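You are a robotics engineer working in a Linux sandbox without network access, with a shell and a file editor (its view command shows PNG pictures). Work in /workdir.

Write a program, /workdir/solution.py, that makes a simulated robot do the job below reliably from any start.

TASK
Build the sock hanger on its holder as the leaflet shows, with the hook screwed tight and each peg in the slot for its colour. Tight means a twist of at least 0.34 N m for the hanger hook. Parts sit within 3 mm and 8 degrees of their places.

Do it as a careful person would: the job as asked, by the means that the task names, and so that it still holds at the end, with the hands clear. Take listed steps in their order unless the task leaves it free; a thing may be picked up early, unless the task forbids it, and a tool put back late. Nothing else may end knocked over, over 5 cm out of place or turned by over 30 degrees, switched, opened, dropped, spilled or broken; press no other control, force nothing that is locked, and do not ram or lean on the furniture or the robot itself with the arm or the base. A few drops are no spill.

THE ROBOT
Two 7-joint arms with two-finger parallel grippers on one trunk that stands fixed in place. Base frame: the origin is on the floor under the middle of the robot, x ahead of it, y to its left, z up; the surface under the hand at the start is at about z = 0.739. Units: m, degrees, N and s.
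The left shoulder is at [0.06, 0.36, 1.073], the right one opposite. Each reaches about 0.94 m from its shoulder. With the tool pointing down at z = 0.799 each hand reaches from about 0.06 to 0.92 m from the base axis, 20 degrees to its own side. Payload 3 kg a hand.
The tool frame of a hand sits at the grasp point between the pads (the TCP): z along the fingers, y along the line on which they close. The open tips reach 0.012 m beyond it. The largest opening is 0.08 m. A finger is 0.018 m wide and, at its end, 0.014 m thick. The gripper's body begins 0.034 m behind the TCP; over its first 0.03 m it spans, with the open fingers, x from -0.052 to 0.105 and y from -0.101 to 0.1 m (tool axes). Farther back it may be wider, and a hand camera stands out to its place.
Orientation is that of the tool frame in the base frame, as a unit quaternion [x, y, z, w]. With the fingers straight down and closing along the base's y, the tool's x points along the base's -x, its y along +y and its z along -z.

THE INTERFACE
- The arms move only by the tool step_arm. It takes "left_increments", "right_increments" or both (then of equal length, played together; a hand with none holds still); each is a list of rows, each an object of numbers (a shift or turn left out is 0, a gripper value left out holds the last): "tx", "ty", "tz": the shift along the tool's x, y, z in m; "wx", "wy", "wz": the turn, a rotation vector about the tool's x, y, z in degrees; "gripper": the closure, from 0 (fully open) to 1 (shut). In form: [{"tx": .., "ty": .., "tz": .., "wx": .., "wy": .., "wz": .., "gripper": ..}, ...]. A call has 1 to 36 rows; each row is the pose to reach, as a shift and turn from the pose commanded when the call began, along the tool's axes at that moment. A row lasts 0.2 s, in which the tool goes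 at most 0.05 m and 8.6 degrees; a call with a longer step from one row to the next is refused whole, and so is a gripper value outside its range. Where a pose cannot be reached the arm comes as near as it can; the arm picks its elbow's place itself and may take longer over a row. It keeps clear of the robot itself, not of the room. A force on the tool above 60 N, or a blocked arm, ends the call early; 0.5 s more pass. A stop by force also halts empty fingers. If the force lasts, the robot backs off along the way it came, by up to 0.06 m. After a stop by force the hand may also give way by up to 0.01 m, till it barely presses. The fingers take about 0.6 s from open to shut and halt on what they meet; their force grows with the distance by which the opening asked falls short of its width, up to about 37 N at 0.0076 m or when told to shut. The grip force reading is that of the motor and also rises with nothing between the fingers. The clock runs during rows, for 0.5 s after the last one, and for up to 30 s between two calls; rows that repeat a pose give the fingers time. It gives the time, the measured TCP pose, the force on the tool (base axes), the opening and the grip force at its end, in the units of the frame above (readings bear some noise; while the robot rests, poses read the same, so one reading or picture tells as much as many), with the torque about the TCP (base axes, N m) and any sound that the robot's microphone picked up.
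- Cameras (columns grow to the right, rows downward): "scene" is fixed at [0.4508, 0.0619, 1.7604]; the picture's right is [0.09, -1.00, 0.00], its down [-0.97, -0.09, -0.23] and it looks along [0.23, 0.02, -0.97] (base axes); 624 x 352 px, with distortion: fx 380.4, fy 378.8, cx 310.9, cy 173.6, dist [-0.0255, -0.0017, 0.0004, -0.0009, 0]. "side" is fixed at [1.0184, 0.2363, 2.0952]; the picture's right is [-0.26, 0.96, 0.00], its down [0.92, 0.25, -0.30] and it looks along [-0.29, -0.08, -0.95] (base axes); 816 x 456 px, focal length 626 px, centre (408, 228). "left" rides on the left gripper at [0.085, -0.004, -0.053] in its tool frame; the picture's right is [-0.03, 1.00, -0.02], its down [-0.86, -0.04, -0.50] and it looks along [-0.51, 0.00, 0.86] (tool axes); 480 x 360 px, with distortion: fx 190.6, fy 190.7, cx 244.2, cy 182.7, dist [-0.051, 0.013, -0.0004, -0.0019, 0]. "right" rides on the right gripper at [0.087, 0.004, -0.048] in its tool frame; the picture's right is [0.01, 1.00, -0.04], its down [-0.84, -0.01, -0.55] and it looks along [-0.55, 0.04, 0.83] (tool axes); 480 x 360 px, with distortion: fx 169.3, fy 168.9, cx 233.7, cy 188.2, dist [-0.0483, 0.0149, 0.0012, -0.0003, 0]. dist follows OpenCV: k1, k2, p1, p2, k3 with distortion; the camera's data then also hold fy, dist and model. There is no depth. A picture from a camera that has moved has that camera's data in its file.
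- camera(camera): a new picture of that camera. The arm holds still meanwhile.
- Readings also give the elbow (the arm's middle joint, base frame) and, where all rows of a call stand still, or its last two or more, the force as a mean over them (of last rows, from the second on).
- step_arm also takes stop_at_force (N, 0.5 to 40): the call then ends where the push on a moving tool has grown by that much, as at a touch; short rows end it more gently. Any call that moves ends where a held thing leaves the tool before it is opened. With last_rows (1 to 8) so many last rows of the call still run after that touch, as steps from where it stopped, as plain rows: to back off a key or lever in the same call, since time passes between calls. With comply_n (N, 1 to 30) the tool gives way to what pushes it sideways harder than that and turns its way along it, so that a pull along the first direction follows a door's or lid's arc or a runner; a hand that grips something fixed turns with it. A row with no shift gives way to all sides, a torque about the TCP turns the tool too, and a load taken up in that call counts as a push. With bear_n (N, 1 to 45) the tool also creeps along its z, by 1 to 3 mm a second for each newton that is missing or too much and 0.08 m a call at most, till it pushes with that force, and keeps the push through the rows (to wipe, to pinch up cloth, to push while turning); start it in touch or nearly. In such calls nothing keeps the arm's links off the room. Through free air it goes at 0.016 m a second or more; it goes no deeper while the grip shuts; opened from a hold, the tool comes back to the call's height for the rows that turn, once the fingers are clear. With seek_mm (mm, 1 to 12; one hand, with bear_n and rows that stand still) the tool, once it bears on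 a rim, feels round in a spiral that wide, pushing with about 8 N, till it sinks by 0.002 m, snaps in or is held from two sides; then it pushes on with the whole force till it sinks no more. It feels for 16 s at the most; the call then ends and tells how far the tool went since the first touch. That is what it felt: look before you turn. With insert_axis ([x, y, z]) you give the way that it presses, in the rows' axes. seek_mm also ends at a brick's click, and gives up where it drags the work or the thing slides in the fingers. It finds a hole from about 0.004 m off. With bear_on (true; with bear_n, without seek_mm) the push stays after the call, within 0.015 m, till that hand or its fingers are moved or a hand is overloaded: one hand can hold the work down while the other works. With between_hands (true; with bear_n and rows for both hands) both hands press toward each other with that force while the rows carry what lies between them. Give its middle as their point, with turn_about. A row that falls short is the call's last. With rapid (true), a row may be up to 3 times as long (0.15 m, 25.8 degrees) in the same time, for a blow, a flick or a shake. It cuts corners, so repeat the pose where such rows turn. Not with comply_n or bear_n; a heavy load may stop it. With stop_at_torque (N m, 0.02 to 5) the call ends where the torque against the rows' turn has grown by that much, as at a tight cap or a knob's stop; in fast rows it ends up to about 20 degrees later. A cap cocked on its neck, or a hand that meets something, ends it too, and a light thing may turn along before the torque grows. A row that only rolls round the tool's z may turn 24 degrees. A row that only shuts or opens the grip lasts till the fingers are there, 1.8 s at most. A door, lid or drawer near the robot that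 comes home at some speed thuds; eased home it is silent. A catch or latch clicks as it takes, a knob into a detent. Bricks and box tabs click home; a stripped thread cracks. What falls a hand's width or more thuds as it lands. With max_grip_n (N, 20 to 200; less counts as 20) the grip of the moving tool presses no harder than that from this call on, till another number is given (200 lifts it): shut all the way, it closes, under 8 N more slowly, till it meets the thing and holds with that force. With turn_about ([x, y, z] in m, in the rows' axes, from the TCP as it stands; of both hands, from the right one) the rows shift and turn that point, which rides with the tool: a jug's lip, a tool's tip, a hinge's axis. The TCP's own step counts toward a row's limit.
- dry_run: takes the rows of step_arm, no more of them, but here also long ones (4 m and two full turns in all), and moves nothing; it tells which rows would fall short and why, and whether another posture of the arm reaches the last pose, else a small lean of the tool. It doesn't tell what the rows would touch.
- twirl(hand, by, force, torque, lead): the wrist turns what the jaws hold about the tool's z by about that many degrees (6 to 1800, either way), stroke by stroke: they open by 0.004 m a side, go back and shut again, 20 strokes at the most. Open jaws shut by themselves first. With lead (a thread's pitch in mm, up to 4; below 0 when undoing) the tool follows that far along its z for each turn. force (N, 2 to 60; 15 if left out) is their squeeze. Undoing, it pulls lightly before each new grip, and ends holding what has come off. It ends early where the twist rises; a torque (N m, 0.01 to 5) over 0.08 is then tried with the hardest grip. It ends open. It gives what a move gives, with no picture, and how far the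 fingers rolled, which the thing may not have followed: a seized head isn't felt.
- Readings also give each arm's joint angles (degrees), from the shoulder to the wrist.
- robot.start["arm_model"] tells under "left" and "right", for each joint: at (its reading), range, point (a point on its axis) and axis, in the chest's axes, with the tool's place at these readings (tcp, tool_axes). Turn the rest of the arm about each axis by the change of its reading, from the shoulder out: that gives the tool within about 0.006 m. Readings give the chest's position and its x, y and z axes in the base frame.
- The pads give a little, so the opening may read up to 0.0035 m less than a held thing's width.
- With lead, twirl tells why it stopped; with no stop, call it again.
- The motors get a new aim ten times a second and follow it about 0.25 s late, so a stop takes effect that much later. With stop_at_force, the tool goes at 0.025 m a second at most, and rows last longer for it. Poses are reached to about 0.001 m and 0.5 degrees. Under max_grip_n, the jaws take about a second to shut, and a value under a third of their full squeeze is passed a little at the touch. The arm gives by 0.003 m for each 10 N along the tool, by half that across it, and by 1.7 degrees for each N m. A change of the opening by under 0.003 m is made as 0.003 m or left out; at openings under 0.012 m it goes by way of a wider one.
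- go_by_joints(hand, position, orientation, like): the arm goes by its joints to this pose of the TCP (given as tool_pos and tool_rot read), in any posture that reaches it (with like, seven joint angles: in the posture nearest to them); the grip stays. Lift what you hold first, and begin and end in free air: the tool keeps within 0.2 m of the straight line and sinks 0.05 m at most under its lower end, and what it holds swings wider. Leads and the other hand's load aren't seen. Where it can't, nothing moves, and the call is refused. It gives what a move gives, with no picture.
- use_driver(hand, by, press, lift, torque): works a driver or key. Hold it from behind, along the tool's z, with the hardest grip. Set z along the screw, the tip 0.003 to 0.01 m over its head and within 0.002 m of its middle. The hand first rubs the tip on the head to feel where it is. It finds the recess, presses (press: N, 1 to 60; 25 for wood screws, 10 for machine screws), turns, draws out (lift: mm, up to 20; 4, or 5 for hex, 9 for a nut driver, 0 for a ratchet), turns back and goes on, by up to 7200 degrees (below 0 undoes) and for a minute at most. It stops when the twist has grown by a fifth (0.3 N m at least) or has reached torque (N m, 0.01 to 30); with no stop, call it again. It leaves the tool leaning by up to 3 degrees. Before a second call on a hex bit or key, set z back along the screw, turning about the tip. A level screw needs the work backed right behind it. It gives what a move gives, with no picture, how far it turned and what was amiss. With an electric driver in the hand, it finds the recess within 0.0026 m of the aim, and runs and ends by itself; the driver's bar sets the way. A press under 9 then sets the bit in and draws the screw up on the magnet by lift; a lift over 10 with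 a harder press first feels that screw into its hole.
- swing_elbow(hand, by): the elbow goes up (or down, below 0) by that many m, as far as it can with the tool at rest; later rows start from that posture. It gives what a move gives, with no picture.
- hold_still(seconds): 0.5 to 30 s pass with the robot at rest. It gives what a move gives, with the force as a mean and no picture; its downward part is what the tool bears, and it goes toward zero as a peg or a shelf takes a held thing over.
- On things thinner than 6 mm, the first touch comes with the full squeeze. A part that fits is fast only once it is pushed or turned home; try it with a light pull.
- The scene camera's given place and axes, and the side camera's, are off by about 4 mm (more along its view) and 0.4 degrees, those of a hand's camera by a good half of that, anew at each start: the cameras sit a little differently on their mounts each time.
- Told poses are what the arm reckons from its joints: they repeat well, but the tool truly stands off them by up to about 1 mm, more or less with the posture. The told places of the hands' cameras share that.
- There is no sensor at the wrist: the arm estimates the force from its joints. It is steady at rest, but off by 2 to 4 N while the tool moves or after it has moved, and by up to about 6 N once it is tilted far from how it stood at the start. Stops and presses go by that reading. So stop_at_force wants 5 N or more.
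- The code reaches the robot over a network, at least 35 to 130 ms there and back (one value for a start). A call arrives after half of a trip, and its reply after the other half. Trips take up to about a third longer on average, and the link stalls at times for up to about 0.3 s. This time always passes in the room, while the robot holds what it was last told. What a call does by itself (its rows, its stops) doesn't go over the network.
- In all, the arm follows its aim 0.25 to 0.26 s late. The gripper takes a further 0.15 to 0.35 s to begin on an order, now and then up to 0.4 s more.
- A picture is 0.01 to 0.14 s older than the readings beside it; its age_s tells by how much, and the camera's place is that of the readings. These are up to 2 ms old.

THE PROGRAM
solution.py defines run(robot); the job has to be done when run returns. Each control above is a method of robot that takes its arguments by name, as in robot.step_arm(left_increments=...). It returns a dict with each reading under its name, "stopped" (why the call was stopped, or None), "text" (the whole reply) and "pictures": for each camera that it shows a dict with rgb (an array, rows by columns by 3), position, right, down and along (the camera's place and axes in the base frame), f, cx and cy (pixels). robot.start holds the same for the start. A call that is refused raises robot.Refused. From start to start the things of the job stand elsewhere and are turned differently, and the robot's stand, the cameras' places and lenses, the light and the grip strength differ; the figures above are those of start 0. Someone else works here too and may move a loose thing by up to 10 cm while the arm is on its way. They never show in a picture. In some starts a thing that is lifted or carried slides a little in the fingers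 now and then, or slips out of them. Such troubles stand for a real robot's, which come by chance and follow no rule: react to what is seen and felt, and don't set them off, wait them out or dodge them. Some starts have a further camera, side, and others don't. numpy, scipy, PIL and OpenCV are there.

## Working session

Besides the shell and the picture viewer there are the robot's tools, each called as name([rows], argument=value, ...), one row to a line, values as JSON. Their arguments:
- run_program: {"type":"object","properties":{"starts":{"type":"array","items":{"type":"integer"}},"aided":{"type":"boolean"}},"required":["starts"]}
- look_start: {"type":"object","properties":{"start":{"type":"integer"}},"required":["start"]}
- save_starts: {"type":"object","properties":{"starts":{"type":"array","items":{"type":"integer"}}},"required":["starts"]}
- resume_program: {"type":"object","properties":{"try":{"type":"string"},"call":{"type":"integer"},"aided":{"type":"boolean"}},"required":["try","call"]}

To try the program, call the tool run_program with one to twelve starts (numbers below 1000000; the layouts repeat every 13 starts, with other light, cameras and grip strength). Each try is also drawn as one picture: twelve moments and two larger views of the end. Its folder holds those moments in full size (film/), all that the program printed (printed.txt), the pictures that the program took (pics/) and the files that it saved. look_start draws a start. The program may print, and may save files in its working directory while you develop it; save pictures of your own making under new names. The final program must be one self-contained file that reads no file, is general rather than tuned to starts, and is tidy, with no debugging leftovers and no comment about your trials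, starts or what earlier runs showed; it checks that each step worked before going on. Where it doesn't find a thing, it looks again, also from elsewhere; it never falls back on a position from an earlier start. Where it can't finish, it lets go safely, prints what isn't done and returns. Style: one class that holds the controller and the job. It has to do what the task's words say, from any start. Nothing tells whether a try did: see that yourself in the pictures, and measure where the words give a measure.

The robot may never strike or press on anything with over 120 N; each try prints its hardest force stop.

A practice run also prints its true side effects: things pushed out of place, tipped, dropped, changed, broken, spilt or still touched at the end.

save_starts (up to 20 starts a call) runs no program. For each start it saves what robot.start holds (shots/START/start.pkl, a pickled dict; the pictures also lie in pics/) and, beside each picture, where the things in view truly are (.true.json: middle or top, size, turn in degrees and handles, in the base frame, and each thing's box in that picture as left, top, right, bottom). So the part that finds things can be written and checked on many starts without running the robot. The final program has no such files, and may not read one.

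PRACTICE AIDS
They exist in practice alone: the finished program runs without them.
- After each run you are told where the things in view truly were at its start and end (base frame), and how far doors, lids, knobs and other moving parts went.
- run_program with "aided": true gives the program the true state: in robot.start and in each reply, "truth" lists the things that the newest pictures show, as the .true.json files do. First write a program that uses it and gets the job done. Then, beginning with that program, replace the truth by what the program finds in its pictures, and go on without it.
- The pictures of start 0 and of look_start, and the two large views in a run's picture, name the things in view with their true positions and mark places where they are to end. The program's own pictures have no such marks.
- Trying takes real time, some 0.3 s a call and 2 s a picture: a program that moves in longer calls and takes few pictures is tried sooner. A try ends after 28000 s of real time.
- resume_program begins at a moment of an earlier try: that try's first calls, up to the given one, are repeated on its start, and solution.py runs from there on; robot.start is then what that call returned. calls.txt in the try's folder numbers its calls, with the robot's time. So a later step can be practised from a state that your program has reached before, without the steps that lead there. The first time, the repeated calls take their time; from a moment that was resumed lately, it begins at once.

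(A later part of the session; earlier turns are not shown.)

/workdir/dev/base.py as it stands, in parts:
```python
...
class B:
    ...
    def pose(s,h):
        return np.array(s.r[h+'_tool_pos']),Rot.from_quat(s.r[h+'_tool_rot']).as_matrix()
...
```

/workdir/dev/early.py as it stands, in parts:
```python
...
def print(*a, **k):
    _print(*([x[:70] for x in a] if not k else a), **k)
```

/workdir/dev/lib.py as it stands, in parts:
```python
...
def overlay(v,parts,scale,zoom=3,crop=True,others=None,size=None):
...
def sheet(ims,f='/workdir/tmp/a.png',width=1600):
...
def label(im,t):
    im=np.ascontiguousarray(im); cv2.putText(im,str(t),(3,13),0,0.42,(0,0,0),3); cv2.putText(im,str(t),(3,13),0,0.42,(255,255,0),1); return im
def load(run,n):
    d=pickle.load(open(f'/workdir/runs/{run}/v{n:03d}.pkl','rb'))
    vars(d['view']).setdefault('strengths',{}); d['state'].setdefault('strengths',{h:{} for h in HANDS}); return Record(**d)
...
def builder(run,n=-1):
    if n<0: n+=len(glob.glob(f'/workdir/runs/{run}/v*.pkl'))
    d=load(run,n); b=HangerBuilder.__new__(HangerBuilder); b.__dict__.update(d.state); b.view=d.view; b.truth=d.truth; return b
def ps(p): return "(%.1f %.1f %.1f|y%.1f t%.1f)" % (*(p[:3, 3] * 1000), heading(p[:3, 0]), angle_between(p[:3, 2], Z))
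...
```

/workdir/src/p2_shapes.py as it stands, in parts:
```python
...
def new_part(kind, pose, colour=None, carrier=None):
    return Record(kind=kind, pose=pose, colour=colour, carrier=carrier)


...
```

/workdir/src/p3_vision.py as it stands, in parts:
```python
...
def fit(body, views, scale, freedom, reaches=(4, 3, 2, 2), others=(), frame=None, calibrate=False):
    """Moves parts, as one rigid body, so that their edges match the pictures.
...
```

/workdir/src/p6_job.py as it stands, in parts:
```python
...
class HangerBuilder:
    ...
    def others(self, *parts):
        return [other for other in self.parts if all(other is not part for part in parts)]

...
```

View /workdir/runs/046_start126/film.png

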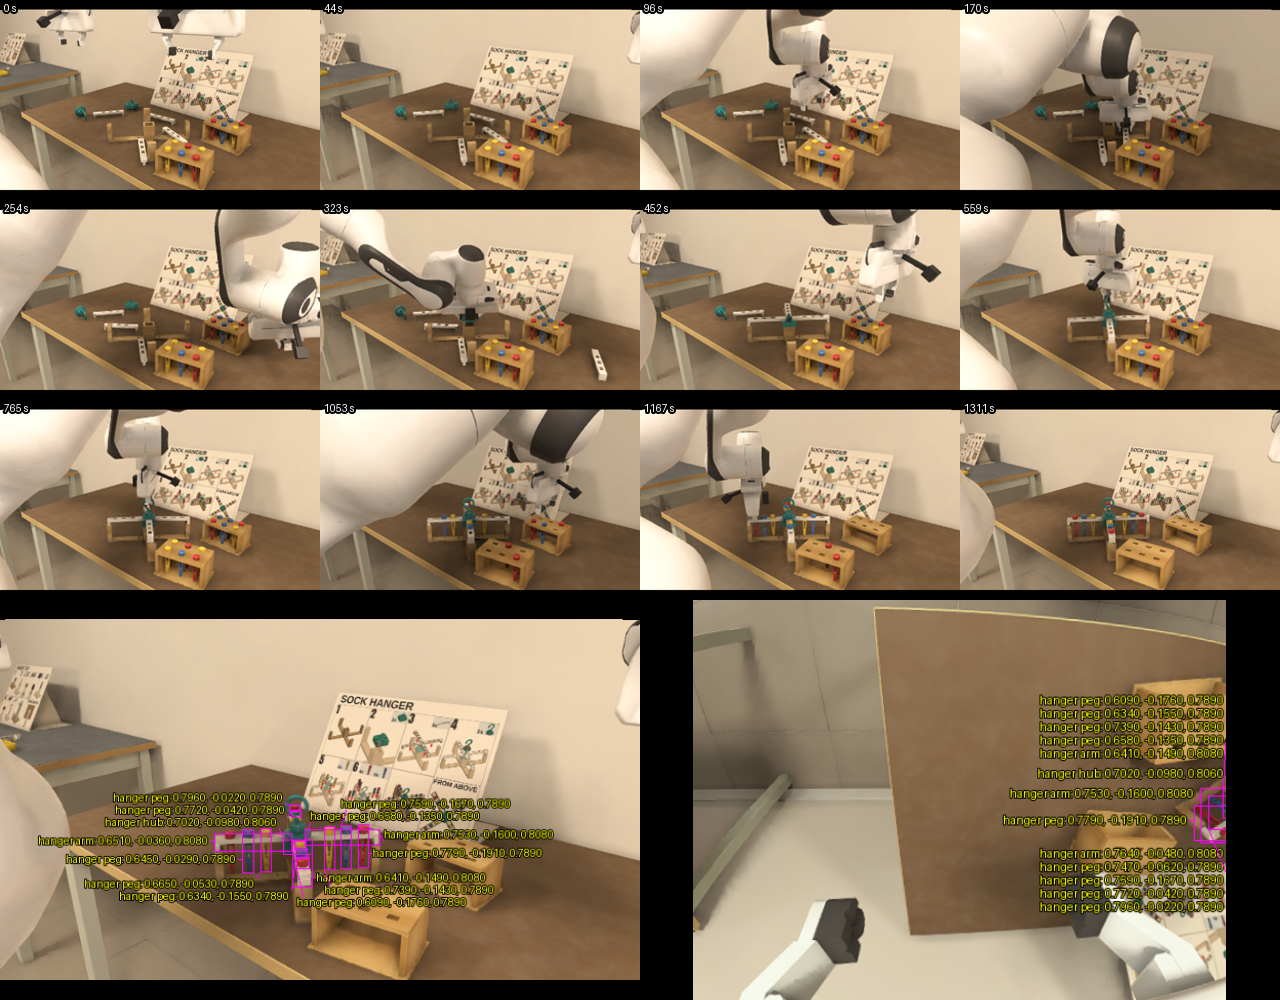

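```bash
cd /workdir && dev/ln 046_start126 95 166 190 | grep -v "^ *[0-9]* *#"; cat src/p3_vision.py; cat dev/lib.py
```

```text
 travel right (758.2 -161.8 809.8|y-95.7 t178.2) 0.08
 PIC 14 right
 refit arm 0.53 n115 /14 d [0. 0. 0.] [0. 0. 0.] (755.0 -179.7 730.2|y65.6 t0.0) 
 =confirm False 
 look_at [ 0.755 -0.1797 0.7459] 0.2 -45
 travel right (744.4 -169.1 869.1|y135.0 t180.0) 0.08
 PIC 15 right
 look_at [ 0.755 -0.1797 0.7459] 0.2 45
 travel right (744.4 -190.3 869.1|y-135.0 t180.0) 0.08
 PIC 16 right
 refit arm 0.53 n233 /14 d [0. 0. 0.] [0. 0. 0.] (755.0 -179.7 730.2|y65.6 t0.0) 
 =confirm False 
 search arm/white(755.0 -179.7 730.2|y65.6 t0.0)
 look_at [ 0.755 -0.1797 0.7302] 0.3 -70
 travel right (732.7 -118.6 940.0|y110.0 t180.0) 0.08
 PIC 17 right
 look_at [ 0.755 -0.1797 0.7302] 0.3 70
 travel right (732.7 -240.8 940.0|y-110.0 t180.0) 0.08
 PIC 18 right
 look_at [ 0.7528 -0.1777 0.7459] 0.16 -110
 travel right (752.8 -182.7 834.4|y90.0 t180.0) 0.08
 PIC 19 right
 look_at [ 0.7528 -0.1777 0.7459] 0.16 0
 travel right (757.8 -177.7 834.4|y180.0 t180.0) 0.08
 PIC 20 right
 look_at [ 0.7528 -0.1777 0.7459] 0.16 110
 travel right (751.1 -173.0 834.4|y-70.0 t180.0) 0.08
 PIC 21 right
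 take_note arm/white(752.3 -178.6 730.0|y65.3 t0.0) view21
 =search True cpu15.0
 =pick None cpu16.3
 inspect
=advance None cpu23.3
advance [hub]
 make_room []
 =next_move move[34.0 right arm/white(752.3 -178.6 730.0|y65.3 t0.0) grip(63.0 -0.9 18.8|y150.4 t177.9) end(720.0 70.0 730.2|y150.0 t0.0) final=station] cpu6.3
# ---------------------------------------------------------------------------- pictures

def make_view(picture, hand, tool, opening, mount, balance, strengths):
    """A picture with its camera; all views of a camera share the correction of its mount and those of its colours."""
    u, _, vt = np.linalg.svd(np.array([picture["right"], picture["down"], picture["along"]]).T)
    told = shift(picture["position"])
    told[:3, :3] = u @ vt
    return Record(rgb=np.asarray(picture["rgb"]), told=told, hand=hand, tool=tool, opening=opening,
                  mount=mount, balance=balance, strengths=strengths,
                  focal=np.array([picture["f"], picture.get("fy", picture["f"])]),
                  centre=np.array([picture["cx"], picture["cy"]]) - PIXEL_OFFSET,
                  distortion=np.array(picture.get("dist", np.zeros(5)), float))


def camera_of(view):
    return view.told @ view.mount


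def project(view, points):
    """Pixels of points, and whether they fall within the picture."""
    local = apply(inverse(camera_of(view)), points)
    depth = np.maximum(local[..., 2], 1e-4)
    x, y = (local[..., 0] / depth).clip(-9, 9), (local[..., 1] / depth).clip(-9, 9)
    k1, k2, p1, p2, k3 = view.distortion
    r2 = np.minimum(x * x + y * y, 5.0)
    gain = 1 + r2 * (k1 + r2 * (k2 + r2 * k3))
    pixels = np.stack([x * gain + 2 * p1 * x * y + p2 * (r2 + 2 * x * x),
                       y * gain + 2 * p2 * x * y + p1 * (r2 + 2 * y * y)], -1) * view.focal + view.centre
    limit = np.array(view.rgb.shape[1::-1]) - 4
    return pixels, (r2 < 4.0) & (pixels > 3).all(-1) & (pixels < limit).all(-1)


def rays_of(view, pixels):
    normal = (np.reshape(pixels, (-1, 1, 2)) - view.centre) / view.focal
    normal = cv2.undistortPoints(normal, np.eye(3), view.distortion).reshape(-1, 2)
    return unit(np.c_[normal, np.ones(len(normal))] @ camera_of(view)[:3, :3].T)


def on_level(view, pixels, height):
    """Where the pixels' sight lines meet a level plane."""
    eye, rays = camera_of(view)[:3, 3], rays_of(view, pixels)
    return eye + rays * ((height - eye[2]) / np.minimum(rays[:, 2:], -1e-3))


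def sample(image, pixels):
    pixels = np.asarray(pixels, np.float32)
    grid = pixels.reshape(-1, pixels.shape[-2], 2)
    values = cv2.remap(image, grid, None, cv2.INTER_LINEAR, borderMode=cv2.BORDER_REPLICATE)
    return values.reshape(pixels.shape[:-1] + image.shape[2:])


def in_sight(view, points, parts, scale):
    """Which points the picture shows, hidden neither by the fingers nor by the parts."""
    eye, into = camera_of(view)[:3, 3], inverse(view.tool)
    hand = np.vstack([grown(finger_boxes(view.opening), 2 * MM), [[(-0.03, -0.11, -0.1), (0.018, 0.11, -0.032)]]])
    seen = project(view, points)[1] & ~hidden_by(hand, (), apply(into, eye), apply(into, points))
    for part in parts:
        shape, into = model(part.kind), inverse(part.pose)
        origin, local = apply(into, eye) / scale, apply(into, points) / scale
        rays = local - origin
        nearest = (-rays @ origin / (rays ** 2).sum(1)).clip(0, 1)
        near = seen & (np.linalg.norm(origin + nearest[:, None] * rays, axis=1) < shape.reach)
        if near.any():
            seen[near] = ~hidden_by(grown(shape.boxes, -MM), shape.cylinders + MM * np.array([-1, 1, -1]),
                                    origin, local[near])
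    return seen


def best_views(views, place, parts, scale):
    """The three views that show most of the ground round a place, from nearby and from above."""
    points = place + 0.035 * np.array(list(product(range(-2, 3), range(-2, 3), [0])))
    merits = []
    for view in views:
        toward = camera_of(view)[:3, 3] - place
        merits.append(in_sight(view, points, parts, scale).mean() ** 3 * toward[2] / (toward @ toward))
    return [views[n] for n in np.argsort(merits)[::-1][:3] if merits[n] >= 0.1 * max(merits)]


def outline(part, view, scale, others=()):
    """The part's edges that a view should show: points, tangents and their sample numbers."""
    shape = model(part.kind)
    eye = apply(inverse(part.pose), camera_of(view)[:3, 3]) / scale
    toward = eye - shape.points
    span = np.linalg.norm(toward, axis=1)
    sideways = unit(np.cross(shape.tangents, toward))
    across = np.cross(sideways, shape.tangents)
    facing = np.c_[(shape.normals_a * across).sum(1), (shape.normals_b * across).sum(1)]
    outward = shape.normals_a + shape.normals_b
    is_round, is_crease = ~outward.any(1), (facing > 0).all(1)
    sideways[(sideways * outward).sum(1) < 0] *= -1
    points = shape.points + shape.radii[:, None] * np.where(is_crease[:, None], unit(outward), sideways)
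    face_pixels = (facing * shape.widths).min(1) * view.focal[0] / span
    keep = np.where(is_crease, (face_pixels > 3.0) & (shape.radii < 1.5 * MM), is_round | (facing > 0).any(1))
    keep &= np.abs((shape.tangents * toward).sum(1)) < 0.97 * span
    numbers = np.flatnonzero(keep)
    points = apply(part.pose, scale * points[numbers])
    seen = in_sight(view, points, [part] + [p for p in others if p is not part], scale)
    return points[seen], shape.tangents[numbers[seen]] @ part.pose[:3, :3].T, numbers[seen]


def find_edges(view, points, tangents, reach):
    """Searches across each model edge for the picture's edge.

    Gives the offsets in pixels, the edges' strengths and how a point's offset changes as it moves.
    """
    pixels = project(view, points)[0]
    slopes = np.stack([project(view, points + 1e-4 * axis)[0] - pixels for axis in (X, Y, Z)], -1) / 1e-4
    along = unit(np.einsum("nij,nj->ni", slopes, tangents))
    across = along[:, ::-1] * (1, -1)
    steps = np.arange(-reach - 1.5, reach + 1.6, 0.5)
    line = pixels[:, None] + steps[:, None] * across[:, None]
    image, blur = view.rgb.astype(np.float32), max(1.0, reach / 3)
    profile = np.mean([sample(image, line + side * along[:, None]) for side in (-1.5, -0.5, 0.5, 1.5)], 0)
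    change = np.linalg.norm(ndimage.gaussian_filter1d(profile, blur, axis=1, order=1, mode="nearest"), axis=-1)
    change = (change * 24 / np.sqrt(profile.mean((1, 2)) + 44)[:, None])[:, 2:-2]
    before, here, after = change[:, :-2], change[:, 1:-1], change[:, 2:]
    steps = steps[3:-3]
    merit = here * ((here >= before) & (here > after)) * np.exp(-(steps / reach) ** 2)
    best = np.arange(len(points)), merit.argmax(1)
    bend = np.minimum(before[best] - 2 * here[best] + after[best], -1e-6)
    offsets = steps[best[1]] + (0.25 * (before[best] - after[best]) / bend).clip(-0.5, 0.5)
    return offsets, here[best] * (merit[best] > 0), np.einsum("ni,nij->nj", across, slopes)


def edge_weights(offsets, strengths, tolerance):
    return ((strengths - 2) / 8).clip(0, 1) / (1 + (offsets / tolerance) ** 2) ** 2


def fit(body, views, scale, freedom, reaches=(4, 3, 2, 2), others=(), frame=None, calibrate=False):
    """Moves parts, as one rigid body, so that their edges match the pictures.

    freedom holds the expected errors along (mm) and about (degrees) the axes of frame. With
    calibrate, the scale and the camera's mount are fitted too. Gives the share of the edges
    that were found in place, their number, and the scale.
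    """
    frame = shift(middle_of(body[0], scale)) if frame is None else frame
    mounts = list({id(view.mount): view.mount for view in views}.values())
    sigmas = [MM * np.array(freedom[:3]), np.radians(freedom[3:]), [0.03]]
    sigmas += [[3 * MM] * 3 + [0.005] * 3] * len(mounts) + [[0.25 * MM] * 3 + [0.0005] * 3] * len(views)
    stiffness = 1 / np.maximum(np.concatenate(sigmas if calibrate else sigmas[:2]), 1e-7) ** 2
    total = np.zeros(len(stiffness))
    for number, mount in enumerate(mounts if calibrate else ()):
        total[7 + 6 * number:][:6] = np.r_[mount[:3, 3], np.radians(rotation_of(mount))]
    found = expected = 0
    for reach in reaches:
        normal, right, found, expected = np.diag(stiffness), -stiffness * total, 0, 0
        for (number, view), part in product(enumerate(views), body):
            points, tangents, _ = outline(part, view, scale, [*body, *others])
            if len(points) < 4:
                continue
            offsets, strengths, slopes = find_edges(view, points, tangents, reach)
            rows = np.zeros((len(points), len(total)))
            rows[:, :6] = motion_slopes(frame, points, slopes)
            if calibrate:
                shared = 7 + 6 * [mount is view.mount for mount in mounts].index(True)
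                own = 7 + 6 * (len(mounts) + number)
                rows[:, 6] = (slopes * (points - part.pose[:3, 3])).sum(1)
                rows[:, shared:shared + 6] = rows[:, own:own + 6] = -motion_slopes(camera_of(view), points, slopes)
                offsets = offsets - rows[:, own:own + 6] @ total[own:own + 6]
            weights = edge_weights(offsets, strengths, reach / 2.5) * 2
            normal += rows.T @ (rows * weights[:, None])
            right += rows.T @ (weights * offsets)
            found += np.sum((np.abs(offsets) < 0.9) & (strengths > 3))
            expected += len(points)
        step = np.linalg.solve(normal, right)
        total += step
        motion = frame @ small_motion(step[:6]) @ inverse(frame)
        frame = frame @ shift(step[:3])
        for part in body:
            part.pose = motion @ part.pose
        if calibrate:
            scale *= 1 + step[6]
            for number, mount in enumerate(mounts):
                mount[:] = mount @ small_motion(step[7 + 6 * number:][:6])
    return Record(share=found / max(expected, 1), count=found, scale=scale)


def small_motion(step):
    return shift(step[:3]) @ turn(np.degrees(step[3:]))


def motion_slopes(frame, points, slopes):
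    return np.c_[slopes @ frame[:3, :3], np.cross(points - frame[:3, 3], slopes) @ frame[:3, :3]]


import glob,pickle,sys,os,json,time
sys.path.insert(0,'/workdir/dev')
for _f in sorted(glob.glob('/workdir/src/p*.py')): exec(compile(open(_f).read(),_f,'exec'))
np.set_printoptions(precision=4,suppress=True,linewidth=170)
def lview(f,mounts,opening=0.08):
    d=pickle.load(open(f,'rb')); r=d['r']
    st=pickle.load(open('/workdir/shots/%s/start.pkl'%f.split('_start')[1].split('/')[0],'rb'))
    v=make_view(d)
    for h in HANDS:
        if st['pictures'][h]['f']==d['f']:
            T=shift(st[h+'_tool_pos']); T[:3,:3]=Rotation.from_quat(st[h+'_tool_rot']).as_matrix()
            v=make_view(d,h,v.told@inverse(make_view(st['pictures'][h]).told)@T,opening,mounts.setdefault(h,np.eye(4)))
    v.r=r; v.name=f; return v
def overlay(v,parts,scale,zoom=3,crop=True,others=None,size=None):
    im=cv2.resize(v.rgb,None,fx=zoom,fy=zoom,interpolation=cv2.INTER_CUBIC); allp=[]
    for p in parts:
        P,T,_=outline(p,v,scale,parts if others is None else others)
        if len(P)==0: continue
        o,s,_=find_edges(v,P,T,3); px=(project(v,P)[0]+0.5)*zoom-0.5; allp.append(px)
        for q,a,b in zip(px,o,s): cv2.circle(im,tuple(np.round(q).astype(int)),1,(0,255,0) if abs(a)<0.7 and b>3 else (255,0,0),-1)
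    if crop and allp:
        px=np.vstack(allp); lo=np.maximum(px.min(0)-12*zoom,0).astype(int); hi=(px.max(0)+12*zoom).astype(int)
        im=im[lo[1]:hi[1],lo[0]:hi[0]]
    if size and max(im.shape[:2])>size: k=size/max(im.shape[:2]); im=cv2.resize(im,None,fx=k,fy=k,interpolation=cv2.INTER_AREA)
    return im[::-1,::-1].copy() if v.hand else im
def sheet(ims,f='/workdir/tmp/a.png',width=1600):
    rows=[[]]
    for i in ims:
        if rows[-1] and sum(j.shape[1]+3 for j in rows[-1])+i.shape[1]>width: rows.append([])
        rows[-1].append(i)
    rs=[]
    for r in rows:
        H=max(i.shape[0] for i in r); rs.append(np.hstack([np.pad(i,((0,H-i.shape[0]),(0,3),(0,0))) for i in r]))
    W=max(i.shape[1] for i in rs)
    cv2.imwrite(f,np.vstack([np.pad(i,((0,3),(0,W-i.shape[1]),(0,0))) for i in rs])[...,::-1])
def label(im,t):
    im=np.ascontiguousarray(im); cv2.putText(im,str(t),(3,13),0,0.42,(0,0,0),3); cv2.putText(im,str(t),(3,13),0,0.42,(255,255,0),1); return im
def load(run,n):
    d=pickle.load(open(f'/workdir/runs/{run}/v{n:03d}.pkl','rb'))
    vars(d['view']).setdefault('strengths',{}); d['state'].setdefault('strengths',{h:{} for h in HANDS}); return Record(**d)
def survey_views(run,count=13):
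    st=load(run,count+1).state
    V=[load(run,n).view for n in range(count)]
    for v in V: v.mount=st['mounts'][v.hand]; v.balance=st['balances'][v.hand]
    return V,Record(**st)
def builder(run,n=-1):
    if n<0: n+=len(glob.glob(f'/workdir/runs/{run}/v*.pkl'))
    d=load(run,n); b=HangerBuilder.__new__(HangerBuilder); b.__dict__.update(d.state); b.view=d.view; b.truth=d.truth; return b
def ps(p): return "(%.1f %.1f %.1f|y%.1f t%.1f)" % (*(p[:3, 3] * 1000), heading(p[:3, 0]), angle_between(p[:3, 2], Z))
def raw_view(run,n,b,opening=0.08):
    """a picture of a run without debug files, with mounts from builder b of the same start"""
    f=glob.glob(f'/workdir/runs/{run}/pics/{n:03d}_*.png')[0]; hand=f[:-4].split('_')[-1]
    d=json.load(open(f[:-4]+'.json')); d['rgb']=cv2.imread(f)[...,::-1].copy()
    v=make_view(d); ref=[x for x in b.refs if x.hand==hand][0]
    return make_view(d,hand,v.told@inverse(ref.told)@ref.tool,opening,b.mounts[hand],b.balances[hand])
```

```bash
cd /workdir/dev && rm -f ../tmp/a.png && cat > t126.py <<'E'
from lib import *
run='046_start126'
b=builder(run,22)
arm=min([p for p in b.parts if p.kind=='arm'],key=lambda p:np.linalg.norm(p.pose[:2,3]-(.752,-.178)))
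ims=[]
for n in (14,15,16):
    v=load(run,n).view
    t=new_part('arm',arm.pose); r=fit([t],[v],b.scale,(4,4,0,0,0,4),(6,4,3,2,2),b.others(arm))
    print(n,r,ps(t.pose))
    ims.append(label(overlay(v,[t],b.scale,others=b.others(arm),size=600),n))
sheet(ims)
E
OMP_NUM_THREADS=1 python t126.py; grep -h "refit\|held" ../runs/046_start126/log.txt | awk '{print $1,$2,$3}' | sort | awk '{k=$1" "$2; a[k]=a[k]" "$3} END{for(k in a) print k, a[k]}'
```

```text
14 namespace(share=np.float64(0.9400921658986175), count=np.int64(204), scale=np.float64(0.9778255019159797)) (752.4 -178.2 730.0|y65.3 t0.0)
15 namespace(share=np.float64(0.9506172839506173), count=np.int64(231), scale=np.float64(0.9778255019159797)) (752.2 -178.4 730.0|y65.2 t0.0)
16 namespace(share=np.float64(0.9045226130653267), count=np.int64(180), scale=np.float64(0.9778255019159797)) (752.4 -178.8 730.0|y65.3 t0.0)
refit arm  0.53 0.53 0.57 0.73 0.74 0.75 0.76 0.77 0.77 0.80 0.80 0.80 0.81 0.81 0.82 0.82 0.83 0.83 0.83 0.84 0.84 0.84 0.84 0.84 0.85 0.85 0.85 0.85 0.85 0.86 0.86 0.87 0.87 0.87 0.87 0.88 0.88 0.88 0.88 0.88 0.89 0.89 0.89 0.89 0.90 0.90 0.90 0.90 0.90 0.91 0.91 0.92 0.92 0.92 0.92 0.92 0.93 0.93 0.94 0.94 0.94 0.95 0.95 0.95 0.96 0.97 0.97 0.97 0.99
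held hook  0.77
refit hub  0.00 0.00 0.50 0.71 0.82 0.83 0.84 0.84 0.84 0.85 0.85 0.86 0.86 0.88 0.90 0.91 0.92 0.96 0.97 0.98 0.99
refit rack  0.72 0.74 0.77 0.79 0.82 0.82 0.82 0.86 0.86 0.91 0.91 0.92
refit peg  0.51 0.64 0.65 0.66 0.74 0.76 0.79 0.79 0.83 0.84 0.88 0.90 0.95
refit hook  0.66 0.69 0.70 0.73 0.75 0.80
held arm  0.82 0.84 0.89 0.94
held hub  0.93
refit holder  0.69 0.77 0.81 0.84 0.84 0.85 0.86 0.86 0.88 0.90 0.91
```

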